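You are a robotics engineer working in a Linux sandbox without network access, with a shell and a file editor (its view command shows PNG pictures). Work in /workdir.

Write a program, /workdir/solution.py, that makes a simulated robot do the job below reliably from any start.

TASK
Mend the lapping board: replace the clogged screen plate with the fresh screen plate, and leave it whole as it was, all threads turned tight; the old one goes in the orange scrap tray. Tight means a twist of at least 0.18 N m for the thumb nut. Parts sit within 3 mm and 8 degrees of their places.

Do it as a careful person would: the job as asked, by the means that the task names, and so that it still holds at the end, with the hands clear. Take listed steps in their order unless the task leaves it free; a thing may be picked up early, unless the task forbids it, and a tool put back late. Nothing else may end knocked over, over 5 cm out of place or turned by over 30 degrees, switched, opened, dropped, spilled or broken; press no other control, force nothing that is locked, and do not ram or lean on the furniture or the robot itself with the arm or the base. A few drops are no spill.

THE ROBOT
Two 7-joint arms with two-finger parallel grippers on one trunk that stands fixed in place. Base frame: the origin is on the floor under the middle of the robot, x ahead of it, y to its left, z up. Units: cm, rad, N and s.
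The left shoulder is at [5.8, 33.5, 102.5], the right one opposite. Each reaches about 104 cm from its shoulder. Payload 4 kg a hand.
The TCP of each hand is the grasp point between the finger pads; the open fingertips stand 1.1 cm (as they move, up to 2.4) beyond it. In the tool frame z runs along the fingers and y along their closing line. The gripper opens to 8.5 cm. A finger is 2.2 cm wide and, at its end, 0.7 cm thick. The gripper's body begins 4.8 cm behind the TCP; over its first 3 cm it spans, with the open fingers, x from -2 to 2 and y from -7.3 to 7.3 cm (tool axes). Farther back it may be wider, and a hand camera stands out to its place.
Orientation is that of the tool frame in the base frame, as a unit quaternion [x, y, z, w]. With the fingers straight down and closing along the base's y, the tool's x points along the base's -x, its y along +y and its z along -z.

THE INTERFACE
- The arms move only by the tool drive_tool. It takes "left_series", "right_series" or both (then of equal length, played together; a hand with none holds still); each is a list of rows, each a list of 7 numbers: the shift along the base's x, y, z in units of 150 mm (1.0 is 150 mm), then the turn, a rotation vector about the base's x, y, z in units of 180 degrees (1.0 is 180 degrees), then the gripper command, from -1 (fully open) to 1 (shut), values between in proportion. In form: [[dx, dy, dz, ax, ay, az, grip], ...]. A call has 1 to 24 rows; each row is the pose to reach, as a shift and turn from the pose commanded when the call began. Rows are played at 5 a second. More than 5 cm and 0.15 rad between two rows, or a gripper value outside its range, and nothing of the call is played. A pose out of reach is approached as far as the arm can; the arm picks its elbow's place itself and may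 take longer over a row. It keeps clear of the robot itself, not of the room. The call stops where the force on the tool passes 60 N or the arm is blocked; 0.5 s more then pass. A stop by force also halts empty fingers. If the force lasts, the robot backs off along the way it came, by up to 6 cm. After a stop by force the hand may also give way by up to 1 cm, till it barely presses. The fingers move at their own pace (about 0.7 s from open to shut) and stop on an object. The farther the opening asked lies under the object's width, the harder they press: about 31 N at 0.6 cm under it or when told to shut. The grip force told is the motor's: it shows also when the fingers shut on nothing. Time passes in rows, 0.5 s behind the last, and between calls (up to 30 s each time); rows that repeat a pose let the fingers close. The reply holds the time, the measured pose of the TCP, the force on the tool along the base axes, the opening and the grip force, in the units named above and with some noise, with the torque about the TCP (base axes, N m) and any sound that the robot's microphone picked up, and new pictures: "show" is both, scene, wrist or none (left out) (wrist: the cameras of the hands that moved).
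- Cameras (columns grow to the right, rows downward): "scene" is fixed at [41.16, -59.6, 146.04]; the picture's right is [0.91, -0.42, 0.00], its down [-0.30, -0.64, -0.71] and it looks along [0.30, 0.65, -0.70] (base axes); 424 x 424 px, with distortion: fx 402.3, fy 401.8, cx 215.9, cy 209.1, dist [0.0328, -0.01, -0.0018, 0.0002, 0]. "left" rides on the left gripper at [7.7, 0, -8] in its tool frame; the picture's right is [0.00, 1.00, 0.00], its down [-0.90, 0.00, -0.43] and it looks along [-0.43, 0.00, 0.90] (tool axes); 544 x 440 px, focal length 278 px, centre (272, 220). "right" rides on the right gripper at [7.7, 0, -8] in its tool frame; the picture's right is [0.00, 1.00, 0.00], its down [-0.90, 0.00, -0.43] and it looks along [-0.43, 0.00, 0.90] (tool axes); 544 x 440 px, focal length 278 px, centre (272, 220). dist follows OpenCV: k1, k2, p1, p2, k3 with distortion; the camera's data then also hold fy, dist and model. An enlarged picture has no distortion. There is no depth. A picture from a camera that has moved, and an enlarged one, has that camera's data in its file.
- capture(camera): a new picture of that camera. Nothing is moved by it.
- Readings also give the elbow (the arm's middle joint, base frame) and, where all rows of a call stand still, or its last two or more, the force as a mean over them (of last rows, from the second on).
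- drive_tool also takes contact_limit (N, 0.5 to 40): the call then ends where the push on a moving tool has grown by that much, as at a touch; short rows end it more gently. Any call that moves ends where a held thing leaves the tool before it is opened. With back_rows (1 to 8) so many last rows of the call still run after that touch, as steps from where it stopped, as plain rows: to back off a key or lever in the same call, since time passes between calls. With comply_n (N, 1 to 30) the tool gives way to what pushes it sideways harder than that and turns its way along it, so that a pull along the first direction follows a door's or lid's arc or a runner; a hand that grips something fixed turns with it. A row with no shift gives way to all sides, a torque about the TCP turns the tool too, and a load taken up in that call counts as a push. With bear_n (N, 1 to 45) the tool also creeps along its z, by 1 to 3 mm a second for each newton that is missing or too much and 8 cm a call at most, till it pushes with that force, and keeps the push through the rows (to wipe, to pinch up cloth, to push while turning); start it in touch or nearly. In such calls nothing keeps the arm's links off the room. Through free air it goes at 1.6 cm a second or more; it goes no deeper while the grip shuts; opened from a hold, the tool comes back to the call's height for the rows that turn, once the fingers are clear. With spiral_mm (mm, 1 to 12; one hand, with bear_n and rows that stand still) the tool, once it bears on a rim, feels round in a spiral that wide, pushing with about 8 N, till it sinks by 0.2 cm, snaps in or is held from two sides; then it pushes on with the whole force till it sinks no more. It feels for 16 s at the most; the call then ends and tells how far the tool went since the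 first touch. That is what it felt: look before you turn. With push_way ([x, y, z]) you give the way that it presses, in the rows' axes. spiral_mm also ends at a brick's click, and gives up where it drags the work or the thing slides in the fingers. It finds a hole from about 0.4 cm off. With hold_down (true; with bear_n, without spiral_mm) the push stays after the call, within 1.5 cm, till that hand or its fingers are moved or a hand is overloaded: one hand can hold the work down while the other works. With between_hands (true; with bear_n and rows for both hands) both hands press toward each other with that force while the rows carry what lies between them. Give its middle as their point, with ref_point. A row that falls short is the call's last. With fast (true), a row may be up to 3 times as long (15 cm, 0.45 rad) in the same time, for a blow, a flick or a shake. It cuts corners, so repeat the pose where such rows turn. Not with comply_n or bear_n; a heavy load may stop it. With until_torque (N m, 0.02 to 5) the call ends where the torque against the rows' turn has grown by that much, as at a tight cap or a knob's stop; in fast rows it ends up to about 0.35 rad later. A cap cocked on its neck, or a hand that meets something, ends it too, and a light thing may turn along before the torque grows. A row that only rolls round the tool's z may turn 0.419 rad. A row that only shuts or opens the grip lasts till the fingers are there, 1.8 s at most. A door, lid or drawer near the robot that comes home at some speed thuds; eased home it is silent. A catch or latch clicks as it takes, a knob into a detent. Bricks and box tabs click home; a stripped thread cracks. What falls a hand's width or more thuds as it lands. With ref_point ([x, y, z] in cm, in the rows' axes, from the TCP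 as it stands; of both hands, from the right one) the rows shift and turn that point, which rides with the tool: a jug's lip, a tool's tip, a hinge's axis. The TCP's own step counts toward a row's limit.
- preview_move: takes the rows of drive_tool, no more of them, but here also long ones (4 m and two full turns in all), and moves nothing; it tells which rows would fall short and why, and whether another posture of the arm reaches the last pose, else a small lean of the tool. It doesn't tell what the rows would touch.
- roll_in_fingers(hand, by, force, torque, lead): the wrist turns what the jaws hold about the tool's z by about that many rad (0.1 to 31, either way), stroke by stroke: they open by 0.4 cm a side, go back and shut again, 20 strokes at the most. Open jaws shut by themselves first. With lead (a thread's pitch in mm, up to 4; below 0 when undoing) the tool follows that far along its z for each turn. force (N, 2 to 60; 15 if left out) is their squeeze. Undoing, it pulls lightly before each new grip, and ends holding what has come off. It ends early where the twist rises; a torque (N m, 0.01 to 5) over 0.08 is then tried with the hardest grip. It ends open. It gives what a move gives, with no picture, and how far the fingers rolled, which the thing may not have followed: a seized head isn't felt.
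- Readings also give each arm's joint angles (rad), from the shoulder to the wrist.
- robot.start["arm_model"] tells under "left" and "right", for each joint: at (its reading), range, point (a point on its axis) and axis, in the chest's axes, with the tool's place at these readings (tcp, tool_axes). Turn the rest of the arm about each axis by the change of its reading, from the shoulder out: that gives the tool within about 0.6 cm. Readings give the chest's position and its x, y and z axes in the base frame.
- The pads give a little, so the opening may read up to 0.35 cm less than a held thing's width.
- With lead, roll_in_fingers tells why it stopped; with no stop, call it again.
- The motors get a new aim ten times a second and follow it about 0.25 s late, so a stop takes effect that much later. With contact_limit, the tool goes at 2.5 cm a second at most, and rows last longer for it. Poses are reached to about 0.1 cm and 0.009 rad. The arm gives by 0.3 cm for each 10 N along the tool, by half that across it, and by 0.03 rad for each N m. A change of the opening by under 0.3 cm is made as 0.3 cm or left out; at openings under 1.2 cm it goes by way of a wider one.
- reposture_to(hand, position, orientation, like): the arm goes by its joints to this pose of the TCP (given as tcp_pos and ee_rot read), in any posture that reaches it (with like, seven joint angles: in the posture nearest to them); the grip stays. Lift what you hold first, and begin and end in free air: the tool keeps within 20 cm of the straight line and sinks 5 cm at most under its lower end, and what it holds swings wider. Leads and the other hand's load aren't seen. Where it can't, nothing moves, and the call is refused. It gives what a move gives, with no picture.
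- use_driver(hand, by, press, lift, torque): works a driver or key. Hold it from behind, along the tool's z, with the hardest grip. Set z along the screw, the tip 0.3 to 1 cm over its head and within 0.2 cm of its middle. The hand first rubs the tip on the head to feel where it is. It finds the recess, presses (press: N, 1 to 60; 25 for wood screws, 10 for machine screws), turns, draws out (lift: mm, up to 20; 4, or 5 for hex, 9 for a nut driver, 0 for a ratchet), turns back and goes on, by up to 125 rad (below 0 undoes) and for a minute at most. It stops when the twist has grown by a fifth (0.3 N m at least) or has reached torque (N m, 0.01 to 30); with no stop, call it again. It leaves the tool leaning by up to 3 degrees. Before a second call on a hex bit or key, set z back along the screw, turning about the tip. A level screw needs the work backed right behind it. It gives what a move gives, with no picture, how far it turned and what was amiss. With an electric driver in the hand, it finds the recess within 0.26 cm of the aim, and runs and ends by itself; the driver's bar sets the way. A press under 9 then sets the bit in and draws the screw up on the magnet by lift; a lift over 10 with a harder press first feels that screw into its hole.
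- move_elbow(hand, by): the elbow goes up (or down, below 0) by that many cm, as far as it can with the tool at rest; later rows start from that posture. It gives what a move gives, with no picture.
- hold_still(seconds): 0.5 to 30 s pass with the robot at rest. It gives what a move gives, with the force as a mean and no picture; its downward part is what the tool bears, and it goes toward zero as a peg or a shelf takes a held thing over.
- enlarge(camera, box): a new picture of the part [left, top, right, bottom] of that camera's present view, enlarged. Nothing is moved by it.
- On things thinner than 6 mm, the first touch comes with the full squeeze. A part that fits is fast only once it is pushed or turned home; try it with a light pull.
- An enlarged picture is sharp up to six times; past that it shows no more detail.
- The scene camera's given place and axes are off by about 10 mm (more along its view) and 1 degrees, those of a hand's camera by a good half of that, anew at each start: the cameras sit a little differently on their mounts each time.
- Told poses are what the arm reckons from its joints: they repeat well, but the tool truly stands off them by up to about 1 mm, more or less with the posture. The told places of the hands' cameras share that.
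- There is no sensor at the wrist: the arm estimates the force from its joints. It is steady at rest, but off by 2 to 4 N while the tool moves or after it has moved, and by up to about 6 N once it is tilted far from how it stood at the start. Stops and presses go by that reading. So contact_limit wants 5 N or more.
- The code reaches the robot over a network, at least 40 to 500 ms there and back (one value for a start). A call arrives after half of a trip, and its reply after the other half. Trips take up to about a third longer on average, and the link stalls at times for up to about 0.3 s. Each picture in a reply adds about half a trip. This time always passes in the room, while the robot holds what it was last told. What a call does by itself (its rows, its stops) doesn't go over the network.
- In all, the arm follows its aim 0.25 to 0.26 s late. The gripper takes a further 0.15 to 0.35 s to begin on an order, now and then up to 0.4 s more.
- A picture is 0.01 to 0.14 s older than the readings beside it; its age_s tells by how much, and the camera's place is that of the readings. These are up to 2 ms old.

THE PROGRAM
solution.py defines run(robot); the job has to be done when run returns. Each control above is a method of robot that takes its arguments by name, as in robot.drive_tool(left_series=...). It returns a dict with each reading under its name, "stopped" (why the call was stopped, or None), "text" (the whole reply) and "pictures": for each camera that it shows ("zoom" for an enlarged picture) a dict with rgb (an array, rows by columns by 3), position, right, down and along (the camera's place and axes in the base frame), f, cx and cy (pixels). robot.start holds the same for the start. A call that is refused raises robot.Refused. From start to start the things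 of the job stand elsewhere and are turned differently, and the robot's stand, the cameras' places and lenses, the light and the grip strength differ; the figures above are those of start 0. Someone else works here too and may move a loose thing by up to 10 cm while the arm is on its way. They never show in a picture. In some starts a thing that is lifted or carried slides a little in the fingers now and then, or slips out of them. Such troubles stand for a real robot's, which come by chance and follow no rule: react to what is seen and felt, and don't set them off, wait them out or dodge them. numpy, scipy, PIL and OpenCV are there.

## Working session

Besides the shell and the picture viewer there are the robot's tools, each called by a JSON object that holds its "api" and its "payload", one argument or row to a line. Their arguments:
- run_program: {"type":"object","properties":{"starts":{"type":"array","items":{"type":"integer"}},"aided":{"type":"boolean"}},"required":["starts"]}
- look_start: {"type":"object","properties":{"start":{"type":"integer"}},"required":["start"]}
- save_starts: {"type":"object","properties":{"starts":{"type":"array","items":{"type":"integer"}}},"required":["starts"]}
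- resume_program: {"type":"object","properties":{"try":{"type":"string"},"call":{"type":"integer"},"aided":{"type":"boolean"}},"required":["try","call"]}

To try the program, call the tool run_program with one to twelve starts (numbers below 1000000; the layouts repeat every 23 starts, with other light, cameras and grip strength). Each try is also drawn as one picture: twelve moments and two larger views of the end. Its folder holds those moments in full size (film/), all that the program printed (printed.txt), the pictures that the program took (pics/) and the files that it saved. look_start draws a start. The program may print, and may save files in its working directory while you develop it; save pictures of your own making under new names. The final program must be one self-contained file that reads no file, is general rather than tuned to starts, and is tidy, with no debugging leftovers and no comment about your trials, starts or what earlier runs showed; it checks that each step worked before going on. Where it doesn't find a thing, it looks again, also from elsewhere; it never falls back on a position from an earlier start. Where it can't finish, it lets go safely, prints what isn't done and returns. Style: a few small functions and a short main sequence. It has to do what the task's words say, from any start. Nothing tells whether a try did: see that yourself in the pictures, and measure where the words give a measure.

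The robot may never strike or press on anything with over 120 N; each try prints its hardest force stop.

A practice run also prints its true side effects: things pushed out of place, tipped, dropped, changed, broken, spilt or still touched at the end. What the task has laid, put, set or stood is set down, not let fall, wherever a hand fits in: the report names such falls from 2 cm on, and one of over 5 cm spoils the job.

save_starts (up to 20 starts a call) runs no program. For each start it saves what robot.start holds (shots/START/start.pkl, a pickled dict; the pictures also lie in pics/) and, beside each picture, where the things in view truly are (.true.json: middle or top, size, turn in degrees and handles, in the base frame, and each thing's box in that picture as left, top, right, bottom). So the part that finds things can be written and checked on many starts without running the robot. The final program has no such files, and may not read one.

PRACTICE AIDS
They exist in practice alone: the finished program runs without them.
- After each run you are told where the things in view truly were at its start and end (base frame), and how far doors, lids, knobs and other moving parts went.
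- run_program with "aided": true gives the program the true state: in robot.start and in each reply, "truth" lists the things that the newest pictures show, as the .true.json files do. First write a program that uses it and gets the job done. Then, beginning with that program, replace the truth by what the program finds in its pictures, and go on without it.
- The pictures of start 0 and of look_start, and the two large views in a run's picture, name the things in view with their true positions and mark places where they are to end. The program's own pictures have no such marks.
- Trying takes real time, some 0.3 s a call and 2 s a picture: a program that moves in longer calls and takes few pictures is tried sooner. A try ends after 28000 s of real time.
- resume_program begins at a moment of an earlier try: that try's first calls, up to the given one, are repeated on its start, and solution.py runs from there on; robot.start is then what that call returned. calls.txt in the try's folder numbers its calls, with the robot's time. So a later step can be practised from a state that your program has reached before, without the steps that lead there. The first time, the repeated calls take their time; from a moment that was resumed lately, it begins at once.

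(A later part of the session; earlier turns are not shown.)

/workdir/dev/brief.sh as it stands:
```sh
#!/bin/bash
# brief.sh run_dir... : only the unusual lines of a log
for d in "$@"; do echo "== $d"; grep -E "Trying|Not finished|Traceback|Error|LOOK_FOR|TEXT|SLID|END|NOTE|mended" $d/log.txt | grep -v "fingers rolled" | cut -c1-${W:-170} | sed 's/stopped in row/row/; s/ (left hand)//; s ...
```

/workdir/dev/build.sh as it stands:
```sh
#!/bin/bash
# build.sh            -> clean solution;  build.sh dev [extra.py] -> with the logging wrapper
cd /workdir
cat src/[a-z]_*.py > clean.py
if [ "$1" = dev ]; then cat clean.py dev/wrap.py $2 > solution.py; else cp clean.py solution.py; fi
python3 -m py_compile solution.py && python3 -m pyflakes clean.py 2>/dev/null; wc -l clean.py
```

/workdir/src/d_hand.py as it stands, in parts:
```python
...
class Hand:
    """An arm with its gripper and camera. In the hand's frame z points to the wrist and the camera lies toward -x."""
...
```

{"api": "resume_program", "payload": {
  "try": "034_start213",
  "call": 693,
  "aided": true
}}

```text
start 213: the program ran to its end; ended at 1751 s after 53 calls; force stops 0; side effects: none; picture: runs/038_start213/film.png
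truly, at the start (base frame, cm): lapping board middle [62.1, 8.2, 77.5], turned -103.0 degrees; fresh screen plate middle [66.4, 34.9, 75.6], turned -13.0 degrees; guide fence middle [62.1, 8.2, 78.0], turned -103.0 degrees; screen clamp middle [64.4, 17.9, 77.6], turned -103.0 degrees; nylon collar middle [64.4, 17.9, 79.4], turned -103.0 degrees; screen clamp middle [59.7, -1.6, 77.6], turned -103.0 degrees; nylon collar middle [59.7, -1.6, 79.4], turned -103.0 degrees; thumb nut middle [64.4, 17.9, 80.5], turned -103.0 degrees; thumb nut middle [59.7, -1.6, 80.5], turned -103.0 degrees; clogged screen plate middle [62.1, 8.2, 76.6], turned -103.0 degrees; orange scrap tray top [69.5, -15.0, 74.4], turned -90.0 degrees; wax band pattern middle [64.9, -33.7, 76.3], turned -90.0 degrees; scrap tray middle [69.5, -15.0, 75.4], turned -90.0 degrees; wax signet pattern middle [69.5, -33.7, 76.4], turned -90.0 degrees; wax band pattern middle [64.9, -37.9, 76.3], turned -90.0 degrees; plate rest middle [66.4, 34.9, 74.6], turned -103.0 degrees
truly, at the end (base frame, cm): lapping board middle [62.1, 8.2, 77.5], turned -103.0 degrees; fresh screen plate middle [62.1, 8.1, 76.6], turned -103.0 degrees; guide fence middle [62.1, 8.2, 78.0], turned -104.0 degrees; screen clamp middle [64.4, 18.0, 77.6], turned -104.0 degrees; nylon collar middle [64.4, 17.8, 79.4], turned -130.0 degrees; screen clamp middle [59.8, -1.6, 77.6], turned -103.0 degrees; nylon collar middle [59.7, -1.6, 79.4], turned -5.0 degrees; thumb nut middle [64.4, 17.9, 80.5], turned 105.0 degrees; thumb nut middle [59.7, -1.6, 80.5], turned 19.0 degrees; clogged screen plate middle [69.5, -15.0, 74.8], turned 0.0 degrees; orange scrap tray top [69.5, -15.0, 74.4], turned -90.0 degrees; wax band pattern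 middle [64.9, -33.7, 76.3], turned -90.0 degrees; wax signet pattern middle [69.5, -42.1, 76.4], turned -90.0 degrees; wax signet pattern middle [69.5, -37.9, 76.4], turned -90.0 degrees; plate rest middle [66.5, 34.9, 74.6], turned -103.0 degrees; wax signet pattern middle [69.5, -33.7, 76.4], turned -90.0 degrees
```

```bash
cd /workdir && W=220 dev/brief.sh runs/038_start213; grep -c "stop.*torque" runs/038_start213/log.txt
grep -n -A14 "def unfold" src/d_hand.py
```

```text
== runs/038_start213
 1561.7 c469    TEXT ['right hand out of reach, approached as far as the arm can: row 1 (row 1: joint 7 at its end (1 is at the shoulder); short by 0.4 cm and 0.105 rad)']
 1561.7 c469    TEXT ['right hand out of reach, approached as far as the arm can: row 1 (row 1: joint 7 at its end (1 is at the shoulder); short by 0.4 cm and 0.105 rad)']
 1563.2 c470    TEXT ['right hand out of reach, approached as far as the arm can: row 1 (row 1: joint 6, 7 at its end (1 is at the shoulder); short by 1.1 cm and 0.0 rad)']
 1564.0 c471    TEXT ['right hand out of reach, approached as far as the arm can: row 1 (row 1: joint 6, 7 at its end (1 is at the shoulder); short by 1.3 cm and 0.0 rad)']
 1564.9 c472    TEXT ['right hand out of reach, approached as far as the arm can: row 1 (row 1: joint 6, 7 at its end (1 is at the shoulder); short by 1.3 cm and 0.0 rad)']
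 1565.7 c473    TEXT ['right hand out of reach, approached as far as the arm can: row 1 (row 1: joint 6, 7 at its end (1 is at the shoulder); short by 2.5 cm and 0.017 rad)']
 1566.7 c474    TEXT ['right hand out of reach, approached as far as the arm can: row 1 (row 1: joint 6, 7 at its end (1 is at the shoulder); short by 1.8 cm and 0.017 rad)']
 1567.5 c475    TEXT ['right hand out of reach, approached as far as the arm can: row 1 (row 1: joint 6, 7 at its end (1 is at the shoulder); short by 1.6 cm and 0.017 rad)']
 1582.4 c476 NOTE unfold right [0.054, 1.501, -1.948, 1.257, -1.518, -1.955, 3.06] -> [0.225, 0.759, -0.857, 0.817, 0.552, 1.737, 2.318] [54.75, -4.23, 107.93] [-0.3, 0.1, 0.2]
 1745.5 c520 The board is mended.
 1751.1 c522 END cpu 4
2
125:    def unfold(self):
126-        """An arm with its shoulder or wrist turned over lacks reach; rise and take the usual posture."""
127-        if min(self.joints[1], self.joints[5]) > 0:
128-            return
129-        with suppress(Mishap):
130-            self.travel(self.raised(self.at, CLEAR + 12))
131-        if self.raised(self.at, CLEAR + 5)[2, 3] <= self.at[2, 3]:
132-            place = [*map(float, self.within_reach(pose((*self.at[:2, 3], 108)), REACH - 3)[:3, 3])]
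133-            with suppress(Mishap):
134-                self.read(self.order("reposture_to", hand=self.side, position=place, orientation=[0, 1, 0, 0],
135-                                     like=USUAL_POSTURE))
136-
137-    def stand(self, at):
138-        """Stand upright at the place of this pose, with its yaw."""
139-        self.go(self.within_reach(pose(at[:3, 3], angles(at)[0])))
```

```bash
cd /workdir && grep -l reposture runs/0[23][0-4]_*/calls.txt runs/02[5-6]_*/calls.txt | tr '\n' ' '; grep -h -m1 -n reposture runs/03[234]_*/calls.txt | head
```

```text
runs/020_start71/calls.txt runs/021_start71/calls.txt runs/033_start205/calls.txt runs/034_start210/calls.txt runs/034_start214/calls.txt 1:1 8.3 s reposture_to
1:1 8.2 s reposture_to
1:1 8.5 s reposture_to
```

```bash
cd /workdir; dev/build.sh; awk 'length>120' solution.py; wc -l solution.py; diff solution.py clean_034.py
```

```text
1356 clean.py
1356 solution.py
590,599c590,594
<         """An arm with its shoulder or wrist turned over lacks reach; rise and take the usual posture."""
<         if min(self.joints[1], self.joints[5]) > 0:
<             return
<         with suppress(Mishap):
<             self.travel(self.raised(self.at, CLEAR + 12))
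<         if self.raised(self.at, CLEAR + 5)[2, 3] <= self.at[2, 3]:
<             place = [*map(float, self.within_reach(pose((*self.at[:2, 3], 108)), REACH - 3)[:3, 3])]
<             with suppress(Mishap):
<                 self.read(self.order("reposture_to", hand=self.side, position=place, orientation=[0, 1, 0, 0],
<                                      like=USUAL_POSTURE))
---
>         """With its shoulder turned over, the arm can't reach across; bring it into the usual posture."""
>         if self.joints[1] < 0:
>             place = [*map(float, self.at[:2, 3]), 108.0]
>             self.read(self.order("reposture_to", hand=self.side, position=place, orientation=[0, 1, 0, 0],
>                                  like=USUAL_POSTURE))
839,840d833
<                 for hand in self.hands:
<                     hand.unfold()
887a881,883
>         for hand in self.hands:
>             with suppress(Mishap):
>                 hand.unfold()
```

{"api": "run_program", "payload": {
  "starts": [217,218,219,220,221,222,223,224,225,226,227,228]
}}

```text
start 217: the program ran to its end; ended at 1295 s after 579 calls; force stops 0; side effects: none; picture: runs/039_start217/film.png
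truly, at the start (base frame, cm): lapping board middle [69.4, -5.6, 77.5], turned -104.0 degrees; fresh screen plate middle [74.0, 21.0, 75.6], turned -14.0 degrees; guide fence middle [69.4, -5.6, 78.0], turned -104.0 degrees; screen clamp middle [71.8, 4.1, 77.6], turned -104.0 degrees; nylon collar middle [71.8, 4.1, 79.4], turned -104.0 degrees; screen clamp middle [67.0, -15.3, 77.6], turned -104.0 degrees; nylon collar middle [67.0, -15.3, 79.4], turned -104.0 degrees; thumb nut middle [71.8, 4.1, 80.5], turned -104.0 degrees; thumb nut middle [67.0, -15.3, 80.5], turned -104.0 degrees; clogged screen plate middle [69.4, -5.6, 76.6], turned -104.0 degrees; orange scrap tray top [74.5, -30.0, 74.4], turned -90.0 degrees; scrap tray middle [74.5, -30.0, 75.4], turned -90.0 degrees; wax band pattern middle [69.9, -48.7, 76.3], turned -90.0 degrees; plate rest middle [74.0, 21.0, 74.6], turned -104.0 degrees; wax band pattern middle [69.9, -52.9, 76.3], turned -90.0 degrees; wax signet pattern middle [74.5, -48.7, 76.4], turned -90.0 degrees
truly, at the end (base frame, cm): lapping board middle [68.4, -5.2, 77.5], turned -99.0 degrees; fresh screen plate middle [68.5, -5.2, 76.6], turned -99.0 degrees; guide fence middle [68.4, -5.3, 78.0], turned -99.0 degrees; screen clamp middle [69.9, 4.8, 77.6], turned -99.0 degrees; nylon collar middle [69.9, 4.7, 79.4], turned -91.0 degrees; screen clamp middle [66.9, -15.1, 77.6], turned -99.0 degrees; nylon collar middle [66.9, -15.0, 79.4], turned -122.0 degrees; thumb nut middle [69.9, 4.7, 80.5], turned 57.0 degrees; thumb nut middle [66.9, -15.1, 80.5], turned 38.0 degrees; clogged screen plate middle [74.9, -30.1, 74.8], turned -180.0 degrees; orange scrap tray top [74.5, -30.0, 74.4], turned -90.0 degrees; wax band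 pattern middle [69.9, -48.7, 76.3], turned -90.0 degrees; wax band pattern middle [69.9, -52.9, 76.3], turned -90.0 degrees; wax band pattern middle [69.9, -57.1, 76.3], turned -90.0 degrees; wax signet pattern middle [74.5, -48.7, 76.4], turned -90.0 degrees; wax band pattern middle [69.9, -61.3, 76.3], turned -90.0 degrees
Trying again: the fingers met something above the screen clamp.
Trying again: the screen clamp was not where it was expected.
The board is mended.

start 218: the program ran to its end; ended at 1351 s after 523 calls; force stops 0; side effects: none; picture: runs/039_start218/film.png
truly, at the start (base frame, cm): lapping board middle [66.8, 11.3, 77.5], turned -108.0 degrees; fresh screen plate middle [73.3, 37.6, 75.6], turned -18.0 degrees; guide fence middle [66.8, 11.3, 78.0], turned -108.0 degrees; screen clamp middle [69.9, 20.8, 77.6], turned -108.0 degrees; nylon collar middle [69.9, 20.8, 79.4], turned -108.0 degrees; screen clamp middle [63.7, 1.8, 77.6], turned -108.0 degrees; nylon collar middle [63.7, 1.8, 79.4], turned -108.0 degrees; thumb nut middle [69.9, 20.8, 80.5], turned -108.0 degrees; thumb nut middle [63.7, 1.8, 80.5], turned -108.0 degrees; clogged screen plate middle [66.8, 11.3, 76.6], turned -108.0 degrees; orange scrap tray top [69.5, -20.0, 74.4], turned -90.0 degrees; plate rest middle [73.3, 37.6, 74.6], turned -108.0 degrees; scrap tray middle [69.5, -20.0, 75.4], turned -90.0 degrees; wax band pattern middle [64.9, -38.7, 76.3], turned -90.0 degrees
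truly, at the end (base frame, cm): lapping board middle [66.8, 11.3, 77.5], turned -108.0 degrees; fresh screen plate middle [66.8, 11.3, 76.6], turned -108.0 degrees; guide fence middle [66.9, 11.3, 78.0], turned -108.0 degrees; screen clamp middle [69.9, 20.9, 77.6], turned -109.0 degrees; nylon collar middle [70.0, 20.8, 79.4], turned -108.0 degrees; screen clamp middle [63.7, 1.8, 77.6], turned -108.0 degrees; nylon collar middle [63.7, 1.9, 79.4], turned -108.0 degrees; thumb nut middle [69.9, 20.8, 80.5], turned -20.0 degrees; thumb nut middle [63.7, 1.8, 80.5], turned 35.0 degrees; clogged screen plate middle [69.4, -20.0, 74.8], turned 180.0 degrees; orange scrap tray top [69.5, -20.0, 74.4], turned -90.0 degrees; wax band pattern middle [64.9, -38.7, 76.3], turned -90.0 degrees; wax signet pattern middle [69.5, -42.9, 76.4], turned -90.0 degrees; wax signet pattern middle [69.5, -38.7, 76.4], turned -90.0 degrees; wax signet pattern middle [69.5, -47.1, 76.4], turned -90.0 degrees; pattern block middle [69.5, -45.0, 74.8], turned -90.0 degrees
Trying again: the fresh screen plate has left the fingers.
The board is mended.

start 219: the program ran to its end; ended at 846 s after 339 calls; force stops 0; side effects: none; picture: runs/039_start219/film.png
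truly, at the start (base frame, cm): lapping board middle [71.5, 11.3, 77.5], turned -107.0 degrees; fresh screen plate middle [77.6, 37.7, 75.6], turned -17.0 degrees; guide fence middle [71.5, 11.3, 78.0], turned -107.0 degrees; screen clamp middle [74.5, 20.9, 77.6], turned -107.0 degrees; nylon collar middle [74.5, 20.9, 79.4], turned -107.0 degrees; screen clamp middle [68.6, 1.8, 77.6], turned -107.0 degrees; nylon collar middle [68.6, 1.8, 79.4], turned -107.0 degrees; thumb nut middle [74.5, 20.9, 80.5], turned -107.0 degrees; thumb nut middle [68.6, 1.8, 80.5], turned -107.0 degrees; clogged screen plate middle [71.5, 11.3, 76.6], turned -107.0 degrees; orange scrap tray top [69.5, -20.0, 74.4], turned -90.0 degrees; scrap tray middle [69.5, -20.0, 75.4], turned -90.0 degrees; wax band pattern middle [64.9, -38.7, 76.3], turned -90.0 degrees; wax signet pattern middle [69.5, -38.7, 76.4], turned -90.0 degrees; wax band pattern middle [64.9, -42.9, 76.3], turned -90.0 degrees; wax bezel pattern middle [74.1, -38.7, 76.6], turned -90.0 degrees
truly, at the end (base frame, cm): lapping board middle [71.5, 11.3, 77.5], turned -107.0 degrees; fresh screen plate middle [71.1, 11.2, 79.2], turned -105.0 degrees; guide fence middle [58.8, 16.1, 74.5], turned -113.0 degrees; screen clamp middle [83.0, 11.1, 74.6], turned -105.0 degrees; nylon collar middle [63.9, 32.6, 74.4], turned -114.0 degrees; screen clamp middle [71.1, -8.5, 74.6], turned -90.0 degrees; nylon collar middle [64.9, -7.0, 74.4], turned -113.0 degrees; thumb nut middle [70.0, 30.5, 74.7], turned 72.0 degrees; thumb nut middle [58.1, -2.5, 74.7], turned 58.0 degrees; clogged screen plate middle [69.2, -20.1, 74.8], turned 180.0 degrees; orange scrap tray top [69.5, -20.0, 74.4], turned -90.0 degrees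; wax band pattern middle [64.9, -42.9, 76.3], turned -90.0 degrees; wax band pattern middle [64.9, -38.7, 76.3], turned -90.0 degrees; wax signet pattern middle [69.5, -42.9, 76.4], turned -90.0 degrees; wax signet pattern middle [69.5, -38.7, 76.4], turned -90.0 degrees; pattern block middle [69.5, -45.0, 74.8], turned -90.0 degrees
Trying again: the screen clamp has left the fingers.
Trying again: the left arm was stopped on its way.
Trying again: the fresh screen plate would not come up.
Trying again: the fingers have not got the fresh screen plate.
Trying again: the fresh screen plate was not where it was expected.
Trying again: the fingers met something above the fresh screen plate.
Trying again: no grasp suits the fresh screen plate as it lies.
Trying again: the fingers met something above the fresh screen plate.
Trying again: the fingers met something above the fresh screen plate.
Not finished: a fresh screen plate is not on the board. Not on the board: fresh screen plate, screen clamp, screen clamp, guide fence, nylon collar, thumb nut, nylon collar, thumb nut.

start 220: the program ran to its end; ended at 1064 s after 476 calls; force stops 0; side effects: none; picture: runs/039_start220/film.png
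truly, at the start (base frame, cm): lapping board middle [68.8, 30.5, 77.5], turned -80.0 degrees; fresh screen plate middle [70.4, 49.4, 75.6], turned 9.0 degrees; guide fence middle [68.8, 30.5, 78.0], turned -80.0 degrees; screen clamp middle [67.1, 40.4, 77.6], turned -80.0 degrees; nylon collar middle [67.1, 40.4, 79.4], turned -80.0 degrees; screen clamp middle [70.6, 20.7, 77.6], turned -80.0 degrees; nylon collar middle [70.6, 20.7, 79.4], turned -80.0 degrees; thumb nut middle [67.1, 40.4, 80.5], turned -80.0 degrees; thumb nut middle [70.6, 20.7, 80.5], turned -80.0 degrees; clogged screen plate middle [68.8, 30.5, 76.6], turned -80.0 degrees; orange scrap tray top [69.5, -10.0, 74.4], turned -90.0 degrees; plate rest middle [70.4, 49.4, 74.6], turned -81.0 degrees
truly, at the end (base frame, cm): lapping board middle [68.8, 30.5, 77.5], turned -80.0 degrees; fresh screen plate middle [68.8, 30.5, 76.6], turned -80.0 degrees; guide fence middle [68.8, 30.6, 78.0], turned -80.0 degrees; screen clamp middle [67.0, 40.4, 77.6], turned -80.0 degrees; nylon collar middle [67.1, 40.4, 79.4], turned -88.0 degrees; screen clamp middle [70.6, 20.6, 77.6], turned -80.0 degrees; nylon collar middle [70.6, 20.7, 79.4], turned -87.0 degrees; thumb nut middle [67.1, 40.4, 80.5], turned 55.0 degrees; thumb nut middle [70.6, 20.7, 80.5], turned 59.0 degrees; clogged screen plate middle [69.5, -9.9, 74.8], turned 0.0 degrees; orange scrap tray top [69.5, -10.0, 74.4], turned -90.0 degrees; wax band pattern middle [64.9, -28.7, 76.3], turned -90.0 degrees; wax signet pattern middle [69.5, -32.9, 76.4], turned -90.0 degrees; pattern block middle [69.5, -35.0, 74.8], turned -90.0 degrees; wax signet pattern middle [69.5, -28.7, 76.4], turned -90.0 degrees; plate rest middle [70.5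, 49.5, 74.6], turned -81.0 degrees
The board is mended.

start 221: the program ran to its end; ended at 1738 s after 762 calls; force stops 0; side effects: none; picture: runs/039_start221/film.png
truly, at the start (base frame, cm): lapping board middle [69.9, 1.9, 77.5], turned -85.0 degrees; fresh screen plate middle [65.4, 28.6, 75.6], turned 5.0 degrees; guide fence middle [69.9, 1.9, 78.0], turned -85.0 degrees; screen clamp middle [68.9, 11.9, 77.6], turned -85.0 degrees; nylon collar middle [68.9, 11.9, 79.4], turned -85.0 degrees; screen clamp middle [70.8, -8.0, 77.6], turned -85.0 degrees; nylon collar middle [70.8, -8.0, 79.4], turned -85.0 degrees; thumb nut middle [68.9, 11.9, 80.5], turned -85.0 degrees; thumb nut middle [70.8, -8.0, 80.5], turned -85.0 degrees; clogged screen plate middle [69.9, 1.9, 76.6], turned -85.0 degrees; orange scrap tray top [69.5, -20.0, 74.4], turned -90.0 degrees; plate rest middle [65.4, 28.6, 74.6], turned -85.0 degrees; scrap tray middle [69.5, -20.0, 75.4], turned -90.0 degrees; wax band pattern middle [64.9, -38.7, 76.3], turned -90.0 degrees
truly, at the end (base frame, cm): lapping board middle [69.9, 1.9, 77.5], turned -85.0 degrees; fresh screen plate middle [69.9, 1.9, 76.6], turned -85.0 degrees; guide fence middle [69.8, 1.9, 78.0], turned -84.0 degrees; screen clamp middle [68.9, 11.9, 77.6], turned -85.0 degrees; nylon collar middle [69.0, 11.9, 79.4], turned -92.0 degrees; screen clamp middle [70.8, -8.1, 77.6], turned -85.0 degrees; nylon collar middle [70.7, -8.1, 79.4], turned -92.0 degrees; thumb nut middle [68.9, 11.9, 80.5], turned 29.0 degrees; thumb nut middle [70.8, -8.0, 80.5], turned 40.0 degrees; clogged screen plate middle [69.8, -20.1, 74.8], turned 180.0 degrees; orange scrap tray top [69.5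, -20.0, 74.4], turned -90.0 degrees; wax band pattern middle [64.9, -38.7, 76.3], turned -90.0 degrees; wax signet pattern middle [69.5, -42.9, 76.4], turned -90.0 degrees; wax signet pattern middle [69.5, -38.7, 76.4], turned -90.0 degrees; plate rest middle [65.5, 28.6, 74.6], turned -85.0 degrees; pattern block middle [69.5, -45.0, 74.8], turned -90.0 degrees
Trying again: the fingers have not got the screen clamp.
Trying again: the screen clamp was not where it was expected.
Trying again: the screen clamp has left the fingers.
Trying again: the screen clamp stopped short of its place.
Trying again: the screen clamp has left the fingers.
Trying again: the screen clamp has left the fingers.
The board is mended.

start 222: the program ran to its end; ended at 1142 s after 506 calls; force stops 0; side effects: none; picture: runs/039_start222/film.png
truly, at the start (base frame, cm): lapping board middle [66.9, 9.7, 77.5], turned -108.0 degrees; fresh screen plate middle [73.4, 36.0, 75.6], turned -18.0 degrees; guide fence middle [66.9, 9.7, 78.0], turned -108.0 degrees; screen clamp middle [70.0, 19.2, 77.6], turned -108.0 degrees; nylon collar middle [70.0, 19.2, 79.4], turned -108.0 degrees; screen clamp middle [63.7, 0.2, 77.6], turned -108.0 degrees; nylon collar middle [63.7, 0.2, 79.4], turned -108.0 degrees; thumb nut middle [70.0, 19.2, 80.5], turned -108.0 degrees; thumb nut middle [63.7, 0.2, 80.5], turned -108.0 degrees; clogged screen plate middle [66.9, 9.7, 76.6], turned -108.0 degrees; orange scrap tray top [74.5, -15.0, 74.4], turned -90.0 degrees; scrap tray middle [74.5, -15.0, 75.4], turned -90.0 degrees; wax band pattern middle [69.9, -33.7, 76.3], turned -90.0 degrees
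truly, at the end (base frame, cm): lapping board middle [66.9, 9.7, 77.5], turned -108.0 degrees; fresh screen plate middle [66.8, 9.6, 76.6], turned -109.0 degrees; guide fence middle [66.8, 9.7, 78.0], turned -108.0 degrees; screen clamp middle [70.0, 19.3, 77.6], turned -108.0 degrees; nylon collar middle [70.0, 19.3, 79.4], turned -129.0 degrees; screen clamp middle [63.7, 0.2, 77.6], turned -109.0 degrees; nylon collar middle [63.8, 0.2, 79.4], turned -108.0 degrees; thumb nut middle [70.0, 19.2, 80.5], turned 31.0 degrees; thumb nut middle [63.7, 0.2, 80.5], turned 114.0 degrees; clogged screen plate middle [74.4, -15.1, 74.8], turned 180.0 degrees; orange scrap tray top [74.6, -15.0, 74.4], turned -90.0 degrees; wax band pattern middle [69.9, -42.1, 76.3], turned -90.0 degrees; wax band pattern middle [69.9, -37.9, 76.3], turned -90.0 degrees; wax band pattern middle [69.9, -46.3, 76.3], turned -90.0 degrees; wax band pattern middle [69.9, -33.7, 76.3], turned -90.0 degrees; wax signet pattern middle [74.5, -42.1, 76.4], turned -90.0 degrees
The board is mended.

start 223: the program ran to its end; ended at 1205 s after 532 calls; force stops 0; side effects: none; picture: runs/039_start223/film.png
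truly, at the start (base frame, cm): lapping board middle [72.7, 6.8, 77.5], turned -97.0 degrees; fresh screen plate middle [74.3, 33.9, 75.6], turned -7.0 degrees; guide fence middle [72.7, 6.8, 78.0], turned -97.0 degrees; screen clamp middle [74.0, 16.8, 77.6], turned -97.0 degrees; nylon collar middle [74.0, 16.8, 79.4], turned -97.0 degrees; screen clamp middle [71.4, -3.1, 77.6], turned -97.0 degrees; nylon collar middle [71.4, -3.1, 79.4], turned -97.0 degrees; thumb nut middle [74.0, 16.8, 80.5], turned -97.0 degrees; thumb nut middle [71.4, -3.1, 80.5], turned -97.0 degrees; clogged screen plate middle [72.7, 6.8, 76.6], turned -97.0 degrees; orange scrap tray top [69.5, -20.0, 74.4], turned -90.0 degrees; scrap tray middle [69.5, -20.0, 75.4], turned -90.0 degrees; wax band pattern middle [64.9, -38.7, 76.3], turned -90.0 degrees; wax signet pattern middle [69.5, -38.7, 76.4], turned -90.0 degrees; wax band pattern middle [64.9, -42.9, 76.3], turned -90.0 degrees; plate rest middle [74.3, 33.9, 74.6], turned -97.0 degrees
truly, at the end (base frame, cm): lapping board middle [71.6, 6.8, 77.5], turned -103.0 degrees; fresh screen plate middle [71.7, 6.8, 76.6], turned -102.0 degrees; guide fence middle [71.6, 6.8, 78.0], turned -103.0 degrees; screen clamp middle [73.9, 16.6, 77.6], turned -103.0 degrees; nylon collar middle [73.9, 16.5, 79.4], turned -102.0 degrees; screen clamp middle [69.4, -3.0, 77.6], turned -102.0 degrees; nylon collar middle [69.5, -3.0, 79.4], turned -101.0 degrees; thumb nut middle [73.8, 16.5, 80.5], turned 42.0 degrees; thumb nut middle [69.5, -3.0, 80.5], turned 87.0 degrees; clogged screen plate middle [69.1, -19.9, 74.8], turned -180.0 degrees; orange scrap tray top [69.6, -19.9, 74.4], turned -90.0 degrees; plate rest middle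 [74.3, 33.9, 74.6], turned -97.0 degrees; scrap tray middle [69.6, -19.9, 75.4], turned -90.0 degrees
The board is mended.

start 224: the program ran to its end; ended at 1304 s after 536 calls; force stops 0; side effects: none; picture: runs/039_start224/film.png
truly, at the start (base frame, cm): lapping board middle [70.9, 9.2, 77.5], turned -97.0 degrees; fresh screen plate middle [68.4, 28.1, 75.6], turned -9.0 degrees; guide fence middle [70.9, 9.2, 78.0], turned -97.0 degrees; screen clamp middle [72.1, 19.1, 77.6], turned -97.0 degrees; nylon collar middle [72.1, 19.1, 79.4], turned -97.0 degrees; screen clamp middle [69.6, -0.7, 77.6], turned -97.0 degrees; nylon collar middle [69.6, -0.7, 79.4], turned -97.0 degrees; thumb nut middle [72.1, 19.1, 80.5], turned -97.0 degrees; thumb nut middle [69.6, -0.7, 80.5], turned -97.0 degrees; clogged screen plate middle [70.9, 9.2, 76.6], turned -97.0 degrees; orange scrap tray top [69.5, -15.0, 74.4], turned -90.0 degrees; wax band pattern middle [64.9, -33.7, 76.3], turned -90.0 degrees; scrap tray middle [69.5, -15.0, 75.4], turned -90.0 degrees; wax signet pattern middle [69.5, -33.7, 76.4], turned -90.0 degrees; wax band pattern middle [64.9, -37.9, 76.3], turned -90.0 degrees; wax signet pattern middle [69.5, -37.9, 76.4], turned -90.0 degrees
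truly, at the end (base frame, cm): lapping board middle [70.2, 9.1, 77.5], turned -100.0 degrees; fresh screen plate middle [70.2, 9.0, 76.6], turned 80.0 degrees; guide fence middle [70.1, 9.0, 78.0], turned -101.0 degrees; screen clamp middle [68.4, -0.8, 77.6], turned -101.0 degrees; nylon collar middle [68.4, -0.7, 79.4], turned -39.0 degrees; thumb nut middle [72.0, 18.9, 80.5], turned -7.0 degrees; thumb nut middle [68.4, -0.7, 80.5], turned 40.0 degrees; clogged screen plate middle [69.5, -15.0, 74.8], turned 0.0 degrees; orange scrap tray top [69.5, -15.0, 74.4], turned -90.0 degrees; plate rest middle [68.6, 28.3, 74.6], turned -99.0 degrees
Trying again: the fingers met something above the nylon collar.
The board is mended.

start 225: the program ran to its end; ended at 1314 s after 519 calls; force stops 0; side effects: none; picture: runs/039_start225/film.png
truly, at the start (base frame, cm): lapping board middle [69.2, 2.2, 77.5], turned -105.0 degrees; fresh screen plate middle [74.2, 28.8, 75.6], turned -15.0 degrees; guide fence middle [69.2, 2.2, 78.0], turned -105.0 degrees; screen clamp middle [71.8, 11.9, 77.6], turned -105.0 degrees; nylon collar middle [71.8, 11.9, 79.4], turned -105.0 degrees; screen clamp middle [66.6, -7.5, 77.6], turned -105.0 degrees; nylon collar middle [66.6, -7.5, 79.4], turned -105.0 degrees; thumb nut middle [71.8, 11.9, 80.5], turned -105.0 degrees; thumb nut middle [66.6, -7.5, 80.5], turned -105.0 degrees; clogged screen plate middle [69.2, 2.2, 76.6], turned -105.0 degrees; orange scrap tray top [69.5, -20.0, 74.4], turned -90.0 degrees; scrap tray middle [69.5, -20.0, 75.4], turned -90.0 degrees; wax band pattern middle [64.9, -38.7, 76.3], turned -90.0 degrees; wax signet pattern middle [69.5, -38.7, 76.4],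 turned -90.0 degrees; wax band pattern middle [64.9, -42.9, 76.3], turned -90.0 degrees; plate rest middle [74.2, 28.8, 74.6], turned -105.0 degrees
truly, at the end (base frame, cm): lapping board middle [69.2, 2.2, 77.5], turned -105.0 degrees; fresh screen plate middle [69.2, 2.2, 76.6], turned -105.0 degrees; guide fence middle [69.2, 2.2, 78.0], turned -105.0 degrees; screen clamp middle [71.8, 11.9, 77.6], turned -104.0 degrees; nylon collar middle [71.8, 11.9, 79.4], turned -105.0 degrees; screen clamp middle [66.6, -7.5, 77.6], turned -105.0 degrees; nylon collar middle [66.6, -7.4, 79.4], turned -104.0 degrees; thumb nut middle [71.8, 11.9, 80.5], turned 39.0 degrees; thumb nut middle [66.7, -7.5, 80.5], turned 57.0 degrees; clogged screen plate middle [69.5, -20.2, 74.8], turned -179.0 degrees; orange scrap tray top [69.5, -20.0, 74.4], turned -90.0 degrees; pattern block middle [69.5, -45.0, 74.8], turned -90.0 degrees; wax bezel pattern middle [74.1, -38.7, 76.6], turned -90.0 degrees; plate rest middle [74.2, 28.8, 74.6], turned -105.0 degrees; scrap tray middle [69.5, -20.0, 75.4], turned -90.0 degrees
The board is mended.

start 226: the program ran to its end; ended at 1399 s after 530 calls; force stops 0; side effects: none; picture: runs/039_start226/film.png
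truly, at the start (base frame, cm): lapping board middle [62.7, 5.6, 77.5], turned -109.0 degrees; fresh screen plate middle [69.3, 31.9, 75.6], turned -19.0 degrees; guide fence middle [62.7, 5.6, 78.0], turned -109.0 degrees; screen clamp middle [65.8, 15.1, 77.6], turned -109.0 degrees; nylon collar middle [65.8, 15.1, 79.4], turned -109.0 degrees; screen clamp middle [59.5, -3.9, 77.6], turned -109.0 degrees; nylon collar middle [59.5, -3.9, 79.4], turned -109.0 degrees; thumb nut middle [65.8, 15.1, 80.5], turned -109.0 degrees; thumb nut middle [59.5, -3.9, 80.5], turned -109.0 degrees; clogged screen plate middle [62.7, 5.6, 76.6], turned -109.0 degrees; orange scrap tray top [69.5, -20.0, 74.4], turned -90.0 degrees; wax band pattern middle [64.9, -38.7, 76.3], turned -90.0 degrees; plate rest middle [69.3, 31.9, 74.6], turned -109.0 degrees
truly, at the end (base frame, cm): lapping board middle [62.6, 5.6, 77.5], turned -109.0 degrees; fresh screen plate middle [62.6, 5.6, 76.6], turned -109.0 degrees; guide fence middle [62.6, 5.6, 78.0], turned -108.0 degrees; screen clamp middle [65.8, 15.2, 77.6], turned -108.0 degrees; nylon collar middle [65.9, 15.1, 79.4], turned -108.0 degrees; screen clamp middle [59.4, -3.9, 77.6], turned -108.0 degrees; nylon collar middle [59.4, -3.8, 79.4], turned -103.0 degrees; thumb nut middle [65.8, 15.1, 80.5], turned -17.0 degrees; thumb nut middle [59.5, -3.9, 80.5], turned -26.0 degrees; clogged screen plate middle [69.5, -20.1, 74.8], turned 0.0 degrees; orange scrap tray top [69.5, -20.0, 74.4], turned -90.0 degrees; wax band pattern middle [64.9, -42.9, 76.3], turned -90.0 degrees; wax band pattern middle [64.9, -38.7, 76.3], turned -90.0 degrees; wax band pattern middle [64.9, -47.1, 76.3], turned -90.0 degrees; wax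 band pattern middle [64.9, -51.3, 76.3], turned -90.0 degrees; wax signet pattern middle [69.5, -42.9, 76.4], turned -90.0 degrees
The board is mended.

start 227: the program ran to its end; ended at 1141 s after 515 calls; force stops 0; side effects: none; picture: runs/039_start227/film.png
truly, at the start (base frame, cm): lapping board middle [67.8, -8.6, 77.5], turned -92.0 degrees; fresh screen plate middle [66.7, 18.4, 75.6], turned -2.0 degrees; guide fence middle [67.8, -8.6, 78.0], turned -92.0 degrees; screen clamp middle [68.1, 1.4, 77.6], turned -92.0 degrees; nylon collar middle [68.1, 1.4, 79.4], turned -92.0 degrees; screen clamp middle [67.4, -18.6, 77.6], turned -92.0 degrees; nylon collar middle [67.4, -18.6, 79.4], turned -92.0 degrees; thumb nut middle [68.1, 1.4, 80.5], turned -92.0 degrees; thumb nut middle [67.4, -18.6, 80.5], turned -92.0 degrees; clogged screen plate middle [67.8, -8.6, 76.6], turned -92.0 degrees; orange scrap tray top [69.5, -30.0, 74.4], turned -90.0 degrees; wax band pattern middle [64.9, -48.7, 76.3], turned -90.0 degrees; scrap tray middle [69.5, -30.0, 75.4], turned -90.0 degrees; wax signet pattern middle [69.5, -48.7, 76.4], turned -90.0 degrees; wax band pattern middle [64.9, -52.9, 76.3], turned -90.0 degrees; wax signet pattern middle [69.5, -52.9, 76.4], turned -90.0 degrees
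truly, at the end (base frame, cm): lapping board middle [67.8, -8.6, 77.5], turned -92.0 degrees; fresh screen plate middle [67.9, -8.6, 76.6], turned 88.0 degrees; guide fence middle [67.7, -8.6, 78.0], turned -92.0 degrees; screen clamp middle [68.2, 1.4, 77.6], turned -92.0 degrees; nylon collar middle [68.1, 1.4, 79.4], turned -85.0 degrees; screen clamp middle [67.4, -18.7, 77.6], turned -92.0 degrees; nylon collar middle [67.5, -18.6, 79.4], turned -98.0 degrees; thumb nut middle [68.1, 1.4, 80.5], turned 59.0 degrees; thumb nut middle [67.4, -18.6, 80.5], turned 53.0 degrees; clogged screen plate middle [69.5, -30.0, 74.8], turned 180.0 degrees; orange scrap tray top [69.5, -30.0, 74.4], turned -90.0 degrees; scrap tray middle [69.5, -30.0, 75.4], turned -90.0 degrees; pattern block middle [69.5, -55.0, 74.8], turned -90.0 degrees; plate rest middle [66.8, 18.4, 74.6], turned -92.0 degrees
The board is mended.

start 228: the program ran to its end; ended at 1211 s after 539 calls; force stops 0; side effects: none; picture: runs/039_start228/film.png
truly, at the start (base frame, cm): lapping board middle [69.0, 9.7, 77.5], turned -85.0 degrees; fresh screen plate middle [64.4, 36.4, 75.6], turned 5.0 degrees; guide fence middle [69.0, 9.7, 78.0], turned -85.0 degrees; screen clamp middle [68.0, 19.7, 77.6], turned -85.0 degrees; nylon collar middle [68.0, 19.7, 79.4], turned -85.0 degrees; screen clamp middle [70.0, -0.2, 77.6], turned -85.0 degrees; nylon collar middle [70.0, -0.2, 79.4], turned -85.0 degrees; thumb nut middle [68.0, 19.7, 80.5], turned -85.0 degrees; thumb nut middle [70.0, -0.2, 80.5], turned -85.0 degrees; clogged screen plate middle [69.0, 9.7, 76.6], turned -85.0 degrees; orange scrap tray top [69.5, -20.0, 74.4], turned -90.0 degrees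; plate rest middle [64.4, 36.4, 74.6], turned -85.0 degrees; scrap tray middle [69.5, -20.0, 75.4], turned -90.0 degrees; wax band pattern middle [64.9, -38.7, 76.3], turned -90.0 degrees
truly, at the end (base frame, cm): lapping board middle [68.0, 9.5, 77.5], turned -89.0 degrees; fresh screen plate middle [67.9, 9.4, 76.6], turned -89.0 degrees; guide fence middle [67.9, 9.5, 78.0], turned -89.0 degrees; screen clamp middle [67.9, 19.6, 77.6], turned -89.0 degrees; nylon collar middle [67.9, 19.5, 79.4], turned -88.0 degrees; screen clamp middle [68.1, -0.6, 77.6], turned -89.0 degrees; nylon collar middle [68.1, -0.5, 79.4], turned -90.0 degrees; thumb nut middle [67.9, 19.5, 80.5], turned 69.0 degrees; thumb nut middle [68.1, -0.5, 80.5], turned 9.0 degrees; clogged screen plate middle [69.5, -20.0, 74.8], turned 180.0 degrees; orange scrap tray top [69.5, -20.0, 74.4], turned -90.0 degrees; wax band pattern middle [64.9, -38.7, 76.3], turned -90.0 degrees; plate rest middle [64.5, 36.5, 74.6], turned -84.0 degrees; wax signet pattern middle [69.5, -38.7, 76.4], turned -90.0 degrees; pattern block middle [69.5, -45.0, 74.8], turned -90.0 degrees; wax bezel pattern middle [74.1, -42.9, 76.6], turned -90.0 degrees
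The board is mended.
```

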